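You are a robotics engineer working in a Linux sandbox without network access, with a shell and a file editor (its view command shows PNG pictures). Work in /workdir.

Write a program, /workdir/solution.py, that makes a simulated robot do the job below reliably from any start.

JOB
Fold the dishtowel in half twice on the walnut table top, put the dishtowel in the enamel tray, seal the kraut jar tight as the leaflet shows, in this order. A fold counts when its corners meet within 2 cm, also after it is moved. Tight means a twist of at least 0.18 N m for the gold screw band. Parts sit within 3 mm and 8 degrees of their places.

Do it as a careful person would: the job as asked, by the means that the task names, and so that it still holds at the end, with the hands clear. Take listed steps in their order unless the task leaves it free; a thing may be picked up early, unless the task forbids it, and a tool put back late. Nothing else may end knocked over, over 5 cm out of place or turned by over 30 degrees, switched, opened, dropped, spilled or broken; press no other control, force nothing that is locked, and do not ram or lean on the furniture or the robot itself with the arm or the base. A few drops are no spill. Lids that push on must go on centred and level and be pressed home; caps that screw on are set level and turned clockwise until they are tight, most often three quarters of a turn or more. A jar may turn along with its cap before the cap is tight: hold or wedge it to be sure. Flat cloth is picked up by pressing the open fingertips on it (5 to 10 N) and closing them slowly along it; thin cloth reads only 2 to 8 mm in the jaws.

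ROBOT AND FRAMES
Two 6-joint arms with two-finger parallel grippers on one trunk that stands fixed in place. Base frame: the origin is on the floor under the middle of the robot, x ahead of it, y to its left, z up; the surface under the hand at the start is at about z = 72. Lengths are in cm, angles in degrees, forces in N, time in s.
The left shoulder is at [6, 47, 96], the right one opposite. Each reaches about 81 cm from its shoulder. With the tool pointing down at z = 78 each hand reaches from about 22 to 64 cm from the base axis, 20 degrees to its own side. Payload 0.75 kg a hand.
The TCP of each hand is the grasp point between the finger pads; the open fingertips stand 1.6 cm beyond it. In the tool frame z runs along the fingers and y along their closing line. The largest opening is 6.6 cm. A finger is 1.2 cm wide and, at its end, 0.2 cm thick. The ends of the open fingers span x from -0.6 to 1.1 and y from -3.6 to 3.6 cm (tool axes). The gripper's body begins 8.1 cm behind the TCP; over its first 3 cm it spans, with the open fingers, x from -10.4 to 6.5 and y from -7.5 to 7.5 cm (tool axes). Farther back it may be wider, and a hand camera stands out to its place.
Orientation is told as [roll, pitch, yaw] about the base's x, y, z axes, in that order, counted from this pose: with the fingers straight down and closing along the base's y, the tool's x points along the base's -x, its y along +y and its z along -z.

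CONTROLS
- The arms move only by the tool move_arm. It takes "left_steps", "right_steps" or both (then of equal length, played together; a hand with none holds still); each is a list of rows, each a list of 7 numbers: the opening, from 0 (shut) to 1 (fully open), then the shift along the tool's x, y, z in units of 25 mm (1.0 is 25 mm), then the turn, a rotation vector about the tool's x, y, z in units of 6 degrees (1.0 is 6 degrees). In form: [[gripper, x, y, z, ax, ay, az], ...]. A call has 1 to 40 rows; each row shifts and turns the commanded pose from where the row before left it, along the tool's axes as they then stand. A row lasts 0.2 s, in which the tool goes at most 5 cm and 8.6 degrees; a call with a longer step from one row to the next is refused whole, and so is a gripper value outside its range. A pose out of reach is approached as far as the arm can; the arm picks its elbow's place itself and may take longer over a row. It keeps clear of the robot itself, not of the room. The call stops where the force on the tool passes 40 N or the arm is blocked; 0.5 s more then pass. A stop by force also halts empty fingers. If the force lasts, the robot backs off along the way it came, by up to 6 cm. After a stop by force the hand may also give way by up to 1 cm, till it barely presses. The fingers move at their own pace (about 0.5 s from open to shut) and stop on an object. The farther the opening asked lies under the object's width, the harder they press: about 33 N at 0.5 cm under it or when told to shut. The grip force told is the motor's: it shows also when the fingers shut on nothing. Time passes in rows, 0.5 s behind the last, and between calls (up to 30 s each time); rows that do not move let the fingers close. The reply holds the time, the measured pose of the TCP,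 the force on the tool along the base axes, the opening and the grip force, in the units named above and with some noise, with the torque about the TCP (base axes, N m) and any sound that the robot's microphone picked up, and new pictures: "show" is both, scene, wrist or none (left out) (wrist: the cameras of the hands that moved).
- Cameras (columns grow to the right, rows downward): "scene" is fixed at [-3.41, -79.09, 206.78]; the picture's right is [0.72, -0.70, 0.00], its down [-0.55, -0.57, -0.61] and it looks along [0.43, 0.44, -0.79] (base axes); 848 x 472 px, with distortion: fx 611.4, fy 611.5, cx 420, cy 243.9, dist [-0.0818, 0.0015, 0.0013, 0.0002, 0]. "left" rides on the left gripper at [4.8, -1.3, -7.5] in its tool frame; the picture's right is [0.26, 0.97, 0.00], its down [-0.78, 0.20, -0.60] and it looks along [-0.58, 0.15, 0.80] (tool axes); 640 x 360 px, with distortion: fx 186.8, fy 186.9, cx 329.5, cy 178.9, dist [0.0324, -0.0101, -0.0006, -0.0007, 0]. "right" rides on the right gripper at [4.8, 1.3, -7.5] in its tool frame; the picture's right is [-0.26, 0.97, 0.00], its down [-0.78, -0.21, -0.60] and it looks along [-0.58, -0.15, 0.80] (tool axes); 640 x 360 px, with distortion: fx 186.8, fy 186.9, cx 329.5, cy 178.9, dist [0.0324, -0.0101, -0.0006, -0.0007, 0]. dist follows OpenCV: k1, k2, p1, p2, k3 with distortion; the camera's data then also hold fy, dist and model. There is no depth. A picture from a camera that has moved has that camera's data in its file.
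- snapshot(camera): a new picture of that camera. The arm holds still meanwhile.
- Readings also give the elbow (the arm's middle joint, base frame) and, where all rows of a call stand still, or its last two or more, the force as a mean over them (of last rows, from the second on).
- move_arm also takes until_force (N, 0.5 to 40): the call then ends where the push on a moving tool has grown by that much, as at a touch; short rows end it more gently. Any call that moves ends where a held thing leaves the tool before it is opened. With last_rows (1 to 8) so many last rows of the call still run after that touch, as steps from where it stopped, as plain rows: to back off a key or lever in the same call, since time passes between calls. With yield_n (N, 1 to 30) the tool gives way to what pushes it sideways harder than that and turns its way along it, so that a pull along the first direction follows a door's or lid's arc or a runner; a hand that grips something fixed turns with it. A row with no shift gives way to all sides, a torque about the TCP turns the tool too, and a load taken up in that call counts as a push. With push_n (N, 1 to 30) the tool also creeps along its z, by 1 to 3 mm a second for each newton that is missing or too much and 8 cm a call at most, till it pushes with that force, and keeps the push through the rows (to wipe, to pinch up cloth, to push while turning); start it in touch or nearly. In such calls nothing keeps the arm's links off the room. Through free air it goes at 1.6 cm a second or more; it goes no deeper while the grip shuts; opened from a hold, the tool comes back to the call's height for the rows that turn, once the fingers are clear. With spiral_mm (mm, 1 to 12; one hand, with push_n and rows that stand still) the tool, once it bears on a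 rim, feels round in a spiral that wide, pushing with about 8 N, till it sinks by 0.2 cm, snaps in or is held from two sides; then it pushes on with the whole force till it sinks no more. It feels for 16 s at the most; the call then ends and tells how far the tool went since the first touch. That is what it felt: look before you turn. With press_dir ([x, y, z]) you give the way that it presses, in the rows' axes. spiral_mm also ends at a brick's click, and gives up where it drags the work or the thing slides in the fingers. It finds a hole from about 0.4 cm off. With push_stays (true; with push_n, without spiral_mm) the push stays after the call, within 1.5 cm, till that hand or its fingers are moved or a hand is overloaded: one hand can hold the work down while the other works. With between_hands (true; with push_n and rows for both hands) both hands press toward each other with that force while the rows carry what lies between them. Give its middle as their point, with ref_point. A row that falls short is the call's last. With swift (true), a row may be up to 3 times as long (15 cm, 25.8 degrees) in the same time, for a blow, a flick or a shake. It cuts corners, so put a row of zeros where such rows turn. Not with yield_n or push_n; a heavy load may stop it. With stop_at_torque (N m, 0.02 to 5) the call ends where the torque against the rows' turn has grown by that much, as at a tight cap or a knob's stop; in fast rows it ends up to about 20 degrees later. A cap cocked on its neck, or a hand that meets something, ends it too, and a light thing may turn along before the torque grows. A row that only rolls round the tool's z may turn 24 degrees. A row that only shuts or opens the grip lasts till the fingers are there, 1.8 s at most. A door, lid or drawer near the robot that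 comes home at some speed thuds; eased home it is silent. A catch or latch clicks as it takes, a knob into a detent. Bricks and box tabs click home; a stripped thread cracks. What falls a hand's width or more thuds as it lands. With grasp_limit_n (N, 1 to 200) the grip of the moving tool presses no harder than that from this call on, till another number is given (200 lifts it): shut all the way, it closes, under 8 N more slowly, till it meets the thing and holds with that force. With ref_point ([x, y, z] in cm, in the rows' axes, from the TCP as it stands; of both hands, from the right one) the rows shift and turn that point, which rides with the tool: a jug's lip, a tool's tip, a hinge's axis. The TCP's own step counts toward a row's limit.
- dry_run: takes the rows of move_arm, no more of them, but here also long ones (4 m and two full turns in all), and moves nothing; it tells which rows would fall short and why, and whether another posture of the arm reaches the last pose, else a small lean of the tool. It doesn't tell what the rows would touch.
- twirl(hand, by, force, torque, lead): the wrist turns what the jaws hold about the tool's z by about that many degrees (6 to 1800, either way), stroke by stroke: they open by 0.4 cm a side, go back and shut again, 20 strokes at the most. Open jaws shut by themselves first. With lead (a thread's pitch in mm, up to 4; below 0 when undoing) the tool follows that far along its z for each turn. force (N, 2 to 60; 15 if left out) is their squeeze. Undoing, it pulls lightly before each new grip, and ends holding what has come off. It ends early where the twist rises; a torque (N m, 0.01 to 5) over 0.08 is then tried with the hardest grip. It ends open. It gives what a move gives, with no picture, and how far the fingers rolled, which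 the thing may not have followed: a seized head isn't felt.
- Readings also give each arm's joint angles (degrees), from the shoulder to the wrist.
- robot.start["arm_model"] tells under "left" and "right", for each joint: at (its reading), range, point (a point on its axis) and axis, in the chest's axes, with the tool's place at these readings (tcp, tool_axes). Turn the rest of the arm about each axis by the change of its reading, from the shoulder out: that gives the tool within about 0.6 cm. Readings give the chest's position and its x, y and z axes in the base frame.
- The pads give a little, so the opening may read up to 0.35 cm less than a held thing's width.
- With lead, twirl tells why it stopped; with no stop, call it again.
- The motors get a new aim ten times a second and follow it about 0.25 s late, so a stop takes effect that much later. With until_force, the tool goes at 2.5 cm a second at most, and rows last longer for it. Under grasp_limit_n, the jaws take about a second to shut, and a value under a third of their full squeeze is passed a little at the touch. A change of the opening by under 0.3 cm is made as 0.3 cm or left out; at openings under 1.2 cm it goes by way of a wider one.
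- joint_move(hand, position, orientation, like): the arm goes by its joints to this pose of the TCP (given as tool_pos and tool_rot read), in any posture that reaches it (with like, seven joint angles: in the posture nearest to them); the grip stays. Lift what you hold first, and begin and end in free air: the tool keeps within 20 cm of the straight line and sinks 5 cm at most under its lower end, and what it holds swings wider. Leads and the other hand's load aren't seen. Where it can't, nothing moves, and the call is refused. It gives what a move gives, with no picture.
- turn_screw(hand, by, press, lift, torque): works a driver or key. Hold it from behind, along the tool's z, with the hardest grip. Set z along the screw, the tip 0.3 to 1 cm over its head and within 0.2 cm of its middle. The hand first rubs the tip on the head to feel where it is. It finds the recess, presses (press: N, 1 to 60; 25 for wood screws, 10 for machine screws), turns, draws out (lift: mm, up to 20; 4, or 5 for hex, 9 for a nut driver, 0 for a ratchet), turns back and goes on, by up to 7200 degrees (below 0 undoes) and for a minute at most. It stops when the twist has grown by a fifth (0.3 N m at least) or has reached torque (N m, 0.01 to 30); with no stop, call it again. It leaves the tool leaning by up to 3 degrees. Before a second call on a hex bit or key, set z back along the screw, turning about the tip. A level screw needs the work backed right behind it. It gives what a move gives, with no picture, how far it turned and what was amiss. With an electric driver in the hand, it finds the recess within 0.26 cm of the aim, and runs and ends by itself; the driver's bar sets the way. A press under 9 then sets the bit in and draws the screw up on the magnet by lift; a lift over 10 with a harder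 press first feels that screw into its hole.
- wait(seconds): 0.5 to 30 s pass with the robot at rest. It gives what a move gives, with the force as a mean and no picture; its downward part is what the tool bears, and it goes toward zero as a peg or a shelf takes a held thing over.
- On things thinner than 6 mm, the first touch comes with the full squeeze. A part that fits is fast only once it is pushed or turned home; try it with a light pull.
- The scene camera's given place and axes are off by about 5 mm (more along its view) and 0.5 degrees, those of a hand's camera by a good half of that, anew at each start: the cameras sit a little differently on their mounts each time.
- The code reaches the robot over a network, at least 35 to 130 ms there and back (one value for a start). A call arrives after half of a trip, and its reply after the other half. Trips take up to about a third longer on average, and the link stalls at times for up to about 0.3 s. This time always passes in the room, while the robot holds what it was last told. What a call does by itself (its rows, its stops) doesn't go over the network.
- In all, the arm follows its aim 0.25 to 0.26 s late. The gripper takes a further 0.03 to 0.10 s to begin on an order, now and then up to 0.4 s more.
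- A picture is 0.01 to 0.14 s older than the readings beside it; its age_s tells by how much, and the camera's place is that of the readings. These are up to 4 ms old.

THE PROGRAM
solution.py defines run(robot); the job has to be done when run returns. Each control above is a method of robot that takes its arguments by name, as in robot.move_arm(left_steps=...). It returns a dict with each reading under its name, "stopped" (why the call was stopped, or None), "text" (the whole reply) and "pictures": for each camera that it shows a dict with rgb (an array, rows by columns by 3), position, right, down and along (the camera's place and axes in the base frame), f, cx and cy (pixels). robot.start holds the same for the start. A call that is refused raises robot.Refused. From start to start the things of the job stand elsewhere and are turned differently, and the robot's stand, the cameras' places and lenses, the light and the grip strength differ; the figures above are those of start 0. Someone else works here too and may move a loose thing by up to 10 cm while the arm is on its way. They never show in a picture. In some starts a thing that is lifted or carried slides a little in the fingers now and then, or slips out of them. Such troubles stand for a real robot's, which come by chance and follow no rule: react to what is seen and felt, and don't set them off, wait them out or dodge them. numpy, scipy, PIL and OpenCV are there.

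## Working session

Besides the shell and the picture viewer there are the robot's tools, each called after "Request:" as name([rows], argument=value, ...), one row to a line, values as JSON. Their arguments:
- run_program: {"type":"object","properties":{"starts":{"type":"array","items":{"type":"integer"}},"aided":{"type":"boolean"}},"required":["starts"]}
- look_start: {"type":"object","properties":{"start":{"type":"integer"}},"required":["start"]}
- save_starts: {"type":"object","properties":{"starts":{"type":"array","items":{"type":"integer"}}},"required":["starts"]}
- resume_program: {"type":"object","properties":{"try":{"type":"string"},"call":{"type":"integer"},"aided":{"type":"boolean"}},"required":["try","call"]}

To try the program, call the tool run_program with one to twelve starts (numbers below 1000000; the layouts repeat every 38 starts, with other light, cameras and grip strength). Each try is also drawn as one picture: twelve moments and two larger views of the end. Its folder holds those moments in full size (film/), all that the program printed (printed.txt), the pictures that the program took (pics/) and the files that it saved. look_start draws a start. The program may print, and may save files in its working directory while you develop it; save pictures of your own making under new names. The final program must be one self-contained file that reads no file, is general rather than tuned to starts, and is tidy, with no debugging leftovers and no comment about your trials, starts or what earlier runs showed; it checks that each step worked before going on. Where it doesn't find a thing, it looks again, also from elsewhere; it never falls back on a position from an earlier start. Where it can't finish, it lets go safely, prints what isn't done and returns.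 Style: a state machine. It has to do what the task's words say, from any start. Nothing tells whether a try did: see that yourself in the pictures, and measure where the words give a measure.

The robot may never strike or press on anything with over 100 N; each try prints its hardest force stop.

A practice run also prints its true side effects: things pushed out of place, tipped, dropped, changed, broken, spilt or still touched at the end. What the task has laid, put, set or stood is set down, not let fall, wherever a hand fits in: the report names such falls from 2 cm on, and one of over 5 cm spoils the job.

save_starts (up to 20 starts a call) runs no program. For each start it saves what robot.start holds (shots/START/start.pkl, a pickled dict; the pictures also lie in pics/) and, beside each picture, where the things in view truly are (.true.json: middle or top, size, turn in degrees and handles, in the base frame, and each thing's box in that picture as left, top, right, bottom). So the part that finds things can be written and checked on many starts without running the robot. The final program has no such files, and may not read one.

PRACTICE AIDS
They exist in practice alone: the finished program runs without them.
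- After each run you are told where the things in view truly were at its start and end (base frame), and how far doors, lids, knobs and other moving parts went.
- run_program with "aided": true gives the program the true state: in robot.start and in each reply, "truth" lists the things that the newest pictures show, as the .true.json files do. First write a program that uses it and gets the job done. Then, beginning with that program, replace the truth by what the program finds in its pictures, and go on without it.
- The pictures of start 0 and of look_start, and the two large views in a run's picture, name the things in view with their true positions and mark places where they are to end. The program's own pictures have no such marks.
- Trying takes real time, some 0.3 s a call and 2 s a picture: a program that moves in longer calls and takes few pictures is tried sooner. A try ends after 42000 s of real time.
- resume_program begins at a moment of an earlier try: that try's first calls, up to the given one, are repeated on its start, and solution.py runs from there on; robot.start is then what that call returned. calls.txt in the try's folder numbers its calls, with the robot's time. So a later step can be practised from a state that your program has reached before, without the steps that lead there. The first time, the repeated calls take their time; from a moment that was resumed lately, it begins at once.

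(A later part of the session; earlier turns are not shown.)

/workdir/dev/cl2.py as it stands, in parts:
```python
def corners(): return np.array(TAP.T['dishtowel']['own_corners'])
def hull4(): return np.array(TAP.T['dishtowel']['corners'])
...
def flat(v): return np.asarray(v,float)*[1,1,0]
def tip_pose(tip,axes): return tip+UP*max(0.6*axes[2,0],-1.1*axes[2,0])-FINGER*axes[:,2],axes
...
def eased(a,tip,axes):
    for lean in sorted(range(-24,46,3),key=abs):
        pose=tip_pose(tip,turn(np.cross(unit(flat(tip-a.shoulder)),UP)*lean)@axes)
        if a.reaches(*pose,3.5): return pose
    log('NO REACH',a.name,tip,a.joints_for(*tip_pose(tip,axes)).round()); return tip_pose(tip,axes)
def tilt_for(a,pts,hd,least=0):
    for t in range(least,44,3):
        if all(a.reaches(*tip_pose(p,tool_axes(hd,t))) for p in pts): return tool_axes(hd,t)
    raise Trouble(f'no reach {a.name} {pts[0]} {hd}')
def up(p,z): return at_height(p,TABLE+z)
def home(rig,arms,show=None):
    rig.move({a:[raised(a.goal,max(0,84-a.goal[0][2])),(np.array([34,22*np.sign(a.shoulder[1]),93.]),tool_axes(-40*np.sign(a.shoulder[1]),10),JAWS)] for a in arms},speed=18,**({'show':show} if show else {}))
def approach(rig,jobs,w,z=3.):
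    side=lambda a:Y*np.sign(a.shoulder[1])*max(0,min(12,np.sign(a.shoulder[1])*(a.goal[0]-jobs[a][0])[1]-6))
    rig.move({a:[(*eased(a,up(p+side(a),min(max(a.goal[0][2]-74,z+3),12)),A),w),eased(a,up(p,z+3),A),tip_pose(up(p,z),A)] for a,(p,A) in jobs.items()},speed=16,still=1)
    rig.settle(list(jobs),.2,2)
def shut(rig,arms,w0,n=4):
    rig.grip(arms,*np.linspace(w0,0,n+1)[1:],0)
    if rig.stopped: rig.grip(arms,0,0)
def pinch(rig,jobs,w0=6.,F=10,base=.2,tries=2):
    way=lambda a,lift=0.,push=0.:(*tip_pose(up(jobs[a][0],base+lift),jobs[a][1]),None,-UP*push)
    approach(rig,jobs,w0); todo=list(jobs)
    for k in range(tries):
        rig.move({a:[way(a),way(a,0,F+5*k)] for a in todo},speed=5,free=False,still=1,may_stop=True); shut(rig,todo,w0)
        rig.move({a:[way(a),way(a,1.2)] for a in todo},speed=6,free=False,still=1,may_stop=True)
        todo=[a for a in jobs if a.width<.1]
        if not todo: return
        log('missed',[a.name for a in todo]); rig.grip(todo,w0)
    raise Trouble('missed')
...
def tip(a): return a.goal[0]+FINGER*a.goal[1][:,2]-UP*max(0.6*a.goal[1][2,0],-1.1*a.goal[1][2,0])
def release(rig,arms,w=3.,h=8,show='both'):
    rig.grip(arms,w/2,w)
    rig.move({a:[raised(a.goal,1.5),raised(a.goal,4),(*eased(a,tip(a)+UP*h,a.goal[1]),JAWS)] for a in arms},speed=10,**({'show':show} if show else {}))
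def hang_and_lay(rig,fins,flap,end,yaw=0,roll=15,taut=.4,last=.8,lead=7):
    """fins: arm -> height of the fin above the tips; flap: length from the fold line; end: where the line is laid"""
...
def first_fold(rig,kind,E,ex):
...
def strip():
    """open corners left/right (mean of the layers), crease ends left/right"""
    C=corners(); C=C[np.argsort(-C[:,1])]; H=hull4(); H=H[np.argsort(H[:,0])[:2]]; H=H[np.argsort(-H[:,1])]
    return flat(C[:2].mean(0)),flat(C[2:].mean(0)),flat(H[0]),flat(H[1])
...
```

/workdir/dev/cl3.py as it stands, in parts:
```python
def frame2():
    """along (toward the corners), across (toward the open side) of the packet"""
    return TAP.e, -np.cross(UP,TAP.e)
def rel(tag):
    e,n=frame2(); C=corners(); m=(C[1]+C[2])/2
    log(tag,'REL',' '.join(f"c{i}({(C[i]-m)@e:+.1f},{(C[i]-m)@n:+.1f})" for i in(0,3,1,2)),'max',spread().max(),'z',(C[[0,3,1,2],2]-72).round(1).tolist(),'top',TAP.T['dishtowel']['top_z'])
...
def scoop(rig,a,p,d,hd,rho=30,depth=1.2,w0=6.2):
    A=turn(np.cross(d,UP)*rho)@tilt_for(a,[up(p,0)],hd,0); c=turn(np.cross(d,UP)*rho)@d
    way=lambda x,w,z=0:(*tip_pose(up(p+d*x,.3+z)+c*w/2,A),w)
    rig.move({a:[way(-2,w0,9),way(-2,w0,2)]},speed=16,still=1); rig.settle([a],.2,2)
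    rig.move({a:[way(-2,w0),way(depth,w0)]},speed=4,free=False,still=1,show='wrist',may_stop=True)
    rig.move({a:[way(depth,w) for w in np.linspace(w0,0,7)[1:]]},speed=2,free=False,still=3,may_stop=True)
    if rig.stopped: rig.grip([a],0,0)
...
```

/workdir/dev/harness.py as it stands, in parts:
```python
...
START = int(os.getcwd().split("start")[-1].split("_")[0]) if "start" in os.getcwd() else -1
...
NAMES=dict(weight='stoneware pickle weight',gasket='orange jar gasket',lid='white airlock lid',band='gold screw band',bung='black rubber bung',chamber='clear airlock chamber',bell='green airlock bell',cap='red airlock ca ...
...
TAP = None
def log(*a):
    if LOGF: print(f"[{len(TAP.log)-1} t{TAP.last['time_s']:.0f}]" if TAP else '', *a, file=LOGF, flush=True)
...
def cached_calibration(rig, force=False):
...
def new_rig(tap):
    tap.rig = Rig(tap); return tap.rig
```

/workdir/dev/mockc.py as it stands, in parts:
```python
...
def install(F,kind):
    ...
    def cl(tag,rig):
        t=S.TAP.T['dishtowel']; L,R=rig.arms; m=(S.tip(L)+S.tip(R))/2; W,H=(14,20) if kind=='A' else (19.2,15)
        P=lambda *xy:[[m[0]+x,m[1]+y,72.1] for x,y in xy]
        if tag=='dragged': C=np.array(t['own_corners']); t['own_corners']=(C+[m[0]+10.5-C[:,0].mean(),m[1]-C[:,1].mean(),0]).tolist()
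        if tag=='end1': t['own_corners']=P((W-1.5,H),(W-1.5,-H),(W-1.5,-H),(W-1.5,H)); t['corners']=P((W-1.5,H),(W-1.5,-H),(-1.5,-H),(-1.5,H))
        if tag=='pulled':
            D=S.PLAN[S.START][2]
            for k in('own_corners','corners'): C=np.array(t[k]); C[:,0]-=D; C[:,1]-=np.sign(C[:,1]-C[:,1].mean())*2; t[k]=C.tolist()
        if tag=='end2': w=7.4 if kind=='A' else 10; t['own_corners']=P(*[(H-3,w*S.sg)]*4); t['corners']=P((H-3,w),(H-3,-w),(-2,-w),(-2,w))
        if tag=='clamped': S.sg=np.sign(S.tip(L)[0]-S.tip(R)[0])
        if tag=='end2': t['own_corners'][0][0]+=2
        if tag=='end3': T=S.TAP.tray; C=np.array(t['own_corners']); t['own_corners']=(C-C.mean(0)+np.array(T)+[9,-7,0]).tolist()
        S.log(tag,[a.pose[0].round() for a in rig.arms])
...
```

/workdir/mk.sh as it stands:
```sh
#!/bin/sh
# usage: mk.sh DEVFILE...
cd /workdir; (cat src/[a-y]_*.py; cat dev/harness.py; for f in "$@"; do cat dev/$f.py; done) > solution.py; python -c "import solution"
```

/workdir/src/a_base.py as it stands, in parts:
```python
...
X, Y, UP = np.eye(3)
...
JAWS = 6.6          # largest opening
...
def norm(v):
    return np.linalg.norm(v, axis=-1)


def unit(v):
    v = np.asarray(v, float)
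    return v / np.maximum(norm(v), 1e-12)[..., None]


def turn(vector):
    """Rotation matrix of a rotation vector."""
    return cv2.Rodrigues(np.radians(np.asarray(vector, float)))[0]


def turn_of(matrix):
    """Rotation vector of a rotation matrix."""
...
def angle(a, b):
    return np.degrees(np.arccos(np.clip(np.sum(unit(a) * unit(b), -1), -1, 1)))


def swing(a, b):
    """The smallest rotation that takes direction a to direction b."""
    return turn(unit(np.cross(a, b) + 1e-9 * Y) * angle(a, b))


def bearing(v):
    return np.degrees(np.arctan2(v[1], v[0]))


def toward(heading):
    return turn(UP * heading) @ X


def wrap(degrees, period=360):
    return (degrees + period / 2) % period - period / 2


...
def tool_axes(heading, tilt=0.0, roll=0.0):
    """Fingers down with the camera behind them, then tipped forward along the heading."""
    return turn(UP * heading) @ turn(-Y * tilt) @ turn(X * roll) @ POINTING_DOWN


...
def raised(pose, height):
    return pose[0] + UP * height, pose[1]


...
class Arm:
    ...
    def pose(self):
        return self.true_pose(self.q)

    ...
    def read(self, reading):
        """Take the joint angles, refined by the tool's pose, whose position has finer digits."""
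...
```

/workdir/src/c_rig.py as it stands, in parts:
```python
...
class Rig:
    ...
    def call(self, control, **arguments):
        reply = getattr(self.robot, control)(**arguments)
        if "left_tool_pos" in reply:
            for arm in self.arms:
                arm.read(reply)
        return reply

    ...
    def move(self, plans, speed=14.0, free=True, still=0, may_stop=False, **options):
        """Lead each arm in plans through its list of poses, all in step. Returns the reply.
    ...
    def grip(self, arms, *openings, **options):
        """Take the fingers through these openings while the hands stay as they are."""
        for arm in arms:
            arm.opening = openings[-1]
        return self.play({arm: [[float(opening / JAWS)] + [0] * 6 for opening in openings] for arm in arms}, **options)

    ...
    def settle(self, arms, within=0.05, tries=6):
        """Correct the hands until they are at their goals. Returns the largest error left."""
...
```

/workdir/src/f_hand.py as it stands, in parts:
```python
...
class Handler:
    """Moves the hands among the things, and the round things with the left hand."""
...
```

```bash
cd /workdir && cat > dev/cl4.py <<'E'
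def fold2g(rig,how,off,ex,ey):
    L,R=rig.arms; l,r,a,b=strip(); v=unit(l-r); u=np.cross(v,UP); hd=bearing(u); edge=(l+r)/2; crease=edge-u*14.3
    p=crease+u*2.3+v*off[0]; q=crease+u*13.1+v*off[1]; jobs={L:(p,tilt_for(L,[up(p,0)],hd,29)),R:(q,eased(R,up(q,.4),tool_axes(hd))[1])}
    way=lambda a,z,push=0.:(*tip_pose(up(jobs[a][0],z),jobs[a][1]),None,-UP*push)
    approach(rig,jobs,6.3); C0=corners()
    def drawn(tag): log(tag,L.width,R.width,'in',((C0-corners())@v*[1,-1,-1,1]).round(1).tolist(),'u',((corners()-C0)@u).round(1).tolist())
    rig.move({a:[way(a,.4),way(a,.4,13)] for a in jobs},speed=5,free=False,still=1,may_stop=True); shut(rig,list(jobs),6.3); drawn('shut')
    rig.move({a:[way(a,.4),way(a,3.4)] for a in jobs},speed=6,free=False,still=1,may_stop=True); drawn('lifted'); fins={L:3.1,R:3.1}
    for k in range(3):
        if .31<R.width<.5 and (k or how=='G0'): break
        rig.move({L:[way(L,1.8)],R:[way(R,1.3)]},speed=5,free=False); rig.grip([R],3,5.5 if k==0 else 4.5,show='wrist')
        rig.move({R:[way(R,.4),way(R,.4,2)]},speed=4,free=False); shut(rig,[R],5.2 if k==0 else 4.5,3); fins[R]=4.
        rig.move({L:[way(L,3.8)],R:[way(R,3)]},speed=5,free=False,still=1); drawn('again')
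    cl('clamped',rig)
    hang_and_lay(rig,fins,20.1+off[0],np.array([ex,ey,0]),taut=.25,last=1.2,lead=2.5)
    release(rig,rig.arms,3); cl('end2',rig); TAP.e=X; rel('folded'); log(hull4().tolist())
def peek(rig,a,hds=(90,120),floor=0.):
    c=flat(corners().mean(0)); e,n=frame2()
    for hd in hds:
        hd+=bearing(e); A=tool_axes(hd,28); pose=eased(a,up(c+toward(hd)*2.5,2.8+floor),A)
        rig.move({a:[(*raised(pose,1.5 if hd==hds[0] else 0),JAWS)]},speed=14,still=1,show='wrist')
def slide(rig,a,p,vec,floor,F,w):
    e,n=frame2(); A=eased(a,up(p+vec*(vec@unit(flat(p-a.shoulder))>0),floor),tool_axes(bearing(e)+(0 if w else 90)))[1]
    if w and abs(A[2,1])>.02: A=tilt_for(a,[up(p,floor),up(p+vec,floor)],bearing(e))
    at=lambda q,z,f=0:(*tip_pose(up(q,floor+z),A),w,-UP*f)
    rig.move({a:[(*eased(a,up(p,floor+5),A),w),at(p,2.2)]},speed=14,still=1); rig.settle([a],.15,1); C0=corners()
    rig.move({a:[at(p,.5),at(p,.5,F)]},speed=4,free=False,still=1,may_stop=True); p0=a.pose[0]; f0=a.force[2]
    rig.move({a:[at(p+vec,.5,F)]},speed=3,free=False,still=1,may_stop=True); p1=a.pose[0]; f1=a.force[2]; C1=corners()
    rig.move({a:[at(p+vec,.5),at(p+vec,1.4),at(p+vec,4)]},speed=5,free=False,may_stop=True); C2=corners()
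    f=lambda d:f"({d@e:+.1f},{d@n:+.1f})"
    log('slide',f"want{f(vec)} went{f(p1-p0)} z{(p0-at(p,0)[0])[2]:.1f},{(p1-at(p,0)[0])[2]:.1f} F{f0:.0f},{f1:.0f} c3down{f(C1[3]-C0[3])} moved",' '.join(f"c{i}{f(C2[i]-C0[i])}" for i in(3,0,1,2)))
def align(rig,a,floor,how,F,rounds=5):
    e,n=frame2()
    for k in range(rounds):
        C=corners()*[1,1,0]; m=(C[1]+C[2])/2; pair=C[0]-C[3]; w=6. if how=='two' else 0
        if norm(C[1]-C[2])>4 or norm(pair)>5: return
        if how=='under' and k==0 and pair@e>1.2: v=m+.5*e-C[0]; p=C[0]-e*min(pair@e/2-.1,.9)-n*3
        else:
            v=m-unit(pair)*min(norm(pair)/2,.7)-C[3]
            if norm(v)<.4: return
            p=C[3]-e*(1.6 if v@e>-.4 else 11)-n*(5.2 if w else 6.5 if (k==0 and floor==0) or v@n<-.4 else 2.5)
        slide(rig,a,p,v,floor,F,w); rel('now'); peek(rig,a,(105,),floor*6)
def carry2(rig,h,how):
    R=rig.right; e,n=frame2(); H=hull4()*[1,1,0]; c=flat(corners().mean(0)); tray=h.scene.boxes['tray']; TAP.tray=tray.middle; t=flat(tray.middle); ax=tray.axes[:,0]*np.sign(tray.axes[0,0])
    back=H[np.argsort(H@e)[:2]]; o=back[np.argmin(back@n)]; m=back.mean(0); d=e; log('hull',hull4().tolist(),TAP.T['dishtowel']['top_z'])
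    if how=='mid': scoop(rig,R,m,e,bearing(e)+90); L=17.5; rho=30
    if how=='deep': scoop(rig,R,m,e,bearing(e)+90,42,2.4); L=17; rho=42
    if how=='C': d=unit(c-o); scoop(rig,R,o,d,bearing(d)+90,35,2.2); L=21.5; rho=35
    log('width',R.width); rel('taken'); dphi=wrap(bearing(ax)-bearing(e)); T=turn(UP*dphi); p=flat(tip(R)); A=R.goal[1]; d2=T@d
    end=t-d2*(L/2-1); V=T@swing(A[:,2],-UP)@A
    rig.move({R:[eased(R,up(p+d*x,z),turn(turn_of(T.T@V@A.T)*s)@A) for x,z,s in((.5,5,.2),(4,12,.6),(9,L+4.5,1))]},speed=8,free=False,show='both',still=1); cl('up',rig); p=tip(R)
    path=[up(end+d2*x,z) for x,z in[(L+3,L+4.5),(L+2,L+.5),(L-2.5,L-3),(2,4),(0,2.)]]
    rig.move({R:[eased(R,p+(path[0]-p)*s,turn(UP*dphi*s)@T.T@V) for s in(.25,.5,.75,1)]},speed=10,free=False,still=4,show='scene'); cl('over',rig)
    rig.move({R:[eased(R,q,turn(np.cross(d2,UP)*r)@V) for q,r in zip(path,(0,5,15,25,28))]},speed=8,free=False); TAP.e=ax; rel('down')
    release(rig,[R],3.5,9); cl('end3',rig); rel('tray'); log('in tray',((hull4()-t)@tray.axes)[:,:2].round(1).tolist())
E
cat > dev/x10.py <<'E'
PLAN={3:('A','G1',(2.5,2.2),'one',6,'mid'),4:('A','G0',(2.5,2.2),'two',12,'deep'),5:('A','G1',(2.5,2.8),'one',10,'C'),6:('A','G0',(2.5,2.8),'under',7,'mid'),
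      13:('A','G1',(2.5,1.8),'two',9,'mid'),14:('A','G0',(2.5,1.8),'one',8,'deep'),0:('A','G1',(2.5,2.5),'under',9,'C'),7:('A','G0',(2.5,2.5),'two',15,'C'),
      8:('A','G1',(2.5,3.2),'one',7,'deep'),11:('A','G0',(2.5,3.2),'two',12,'mid'),2:('A','G1',(2.5,2.2),'under',6,'deep'),18:('A','G0',(2.5,2.2),'one',8,'mid')}
def experiment(tap):
    rig=new_rig(tap); scene,_=cached_calibration(rig); h=Handler(rig,scene); L,R=rig.arms; rig.call('snapshot',camera='scene')
    kind,how,off,al,F,tr=PLAN[START]; E=tap.T[NAMES['table']]['top'][0]-34.5; log(PLAN[START],E); cy=corners()[:,1].mean()
    first_fold(rig,kind,E,max(30.5,E+3.5))
    fold2g(rig,how,off,max(32,E+4),-5)
    home(rig,[L]); peek(rig,R); align(rig,R,0,al,F)
    carry2(rig,h,tr); peek(rig,R,(105,),2.4)
E
sed -i 's/def pinch(rig,jobs,w0=6.,F=10,/def pinch(rig,jobs,w0=6.,F=13,/' dev/cl2.py
./mk.sh cl2 cl3 cl4 x10 && cd dev && sed -i "s/t\['own_corners'\]\[0\]\[0\]+=2/t['own_corners'][0][0]-=1.5; t['own_corners'][3][0]-=3.5/; s/\*\[(H-3,w\*S.sg)\]\*4/*[(H-.5,w*S.sg)]*4/; s/if tag=='end3': T=/if tag=='over': T=/" mockc.py && OMP_NUM_THREADS=1 timeout 550 python mockc.py "[3,4,5,0,7,8,11,18]" 2>&1 | cut -c1-330
```

```text
3 ('A', 'G1', (2.5, 2.2), 'one', 6, 'mid') ok t155 gap (1.4, 31, [([51.2, 2.4, 96.3], 34), ([50.8, -9.8, 97.4], 24)], [6.7, 3.2, -10.5]) bad 0 [] noreach 0
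4 ('A', 'G0', (2.5, 2.2), 'two', 12, 'deep') ok t183 gap (1.4, 31, [([51.2, 2.4, 96.3], 34), ([50.8, -9.8, 97.4], 24)], [6.7, 3.2, -10.5]) bad 0 [] noreach 0
5 ('A', 'G1', (2.5, 2.8), 'one', 10, 'C') ok t163 gap (1.4, 14, [([30.3, 0.3, 79.1], 29), ([42.1, 1.4, 79.9], 12)], [6.7, 3.2, -10.5]) bad 0 [] noreach 0
0 ('A', 'G1', (2.5, 2.5), 'under', 9, 'C') ok t163 gap (1.4, 31, [([47.4, 3.3, 96.2], 32), ([48.9, -8.8, 97.4], 23)], [6.7, 3.2, -10.5]) bad 0 [] noreach 0
7 ('A', 'G0', (2.5, 2.5), 'two', 15, 'C') ok t189 gap (1.4, 14, [([30.3, 0.8, 79.0], 29), ([42.1, 1.5, 79.9], 12)], [6.7, 3.2, -10.5]) bad 0 [] noreach 0
8 ('A', 'G1', (2.5, 3.2), 'one', 7, 'deep') ok t157 gap (1.5, 12, [([29.4, -3.7, 70.9], 27), ([40.8, -5.6, 71.0], 3)], [6.7, -1.6, -10.5]) bad 0 [] noreach 0
11 ('A', 'G0', (2.5, 3.2), 'two', 12, 'mid') ok t182 gap (1.4, 31, [([48.6, 2.9, 96.2], 31), ([48.9, -9.3, 97.2], 20)], [6.7, 3.2, -10.5]) bad 0 [] noreach 0
18 ('A', 'G0', (2.5, 2.2), 'one', 8, 'mid') ok t156 gap (-0.3, 34, [([33.7, 0.9, 82.1], 31), ([33.2, -9.7, 80.6], 24)], [3.5, 3.5, -17.0]) bad 0 [] noreach 0
```

```bash
cd /workdir && python - <<'E'
s=open('dev/cl4.py').read()
s=s.replace("R:(q,eased(R,up(q,.4),tool_axes(hd))[1])}","R:(q,tilt_for(R,[up(q,.4)],hd))}; log('far tilt',angle(jobs[R][1][:,2],-UP).round(),q)")
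s=s.replace("jobs={L:(p,tilt_for(L,[up(p,0)],hd,29)),","jobs={L:(p,tilt_for(L,[up(p,0)],hd,29+int(angle(tilt_for(R,[up(q,.4)],hd)[:,2],-UP)))),")
open('dev/cl4.py','w').write(s)
s=open('dev/x10.py').read()
s=s.replace("18:(","10:(").replace("max(30.5,E+3.5)","max(29.5,E+3.5)")
open('dev/x10.py','w').write(s)
E
./mk.sh cl2 cl3 cl4 x10 && cd dev && OMP_NUM_THREADS=1 timeout 550 python mockc.py "[3,5,0,7,10,14]" 2>&1 | cut -c1-330; grep -h "far tilt" /tmp/mock{3,5,0,7,10,14}.txt
```

```text
3 ('A', 'G1', (2.5, 2.2), 'one', 6, 'mid') ok t155 gap (1.8, 32, [([38.1, 1.7, 80.6], 32), ([38.5, -10.1, 81.7], 10)], [6.7, 3.2, -10.5]) bad 0 [] noreach 0
5 ('A', 'G1', (2.5, 2.8), 'one', 10, 'C') ok t163 gap (2.3, 32, [([38.2, 1.7, 80.7], 34), ([38.5, -10.1, 81.7], 10)], [6.7, 1.6, -10.5]) bad 0 [] noreach 0
0 ('A', 'G1', (2.5, 2.5), 'under', 9, 'C') ok t164 gap (1.6, 30, [([32.1, -0.8, 94.2], 41), ([44.0, -0.7, 93.3], 20)], [3.5, 0.0, -17.0]) bad 0 [] noreach 0
7 ('A', 'G0', (2.5, 2.5), 'two', 15, 'C') ok t189 gap (2.3, 32, [([38.2, 1.7, 80.7], 34), ([38.5, -10.1, 81.7], 10)], [6.7, 1.6, -10.5]) bad 0 [] noreach 0
10 ('A', 'G0', (2.5, 2.2), 'one', 8, 'mid') ok t156 gap (1.7, 13, [([28.4, -2.8, 71.1], 27), ([39.9, -5.7, 71.0], 3)], [6.7, 0.0, -10.5]) bad 0 [] noreach 0
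14 ('A', 'G0', (2.5, 1.8), 'one', 8, 'deep') ok t156 gap (1.6, 32, [([38.1, 1.6, 80.8], 30), ([38.5, -10.3, 81.5], 9)], [6.7, 3.2, -10.5]) bad 0 [] noreach 0
[10 t22] far tilt 6.0 [40.8   0.43  0.  ]
[10 t22] far tilt 6.0 [40.8   0.92  0.  ]
[10 t21] far tilt 12.0 [44.3 -0.5  0. ]
[10 t22] far tilt 6.0 [40.8   1.02  0.  ]
[10 t22] far tilt 0.0 [40.8  -4.57  0.  ]
[10 t22] far tilt 0.0 [40.8 -1.2  0. ]
```

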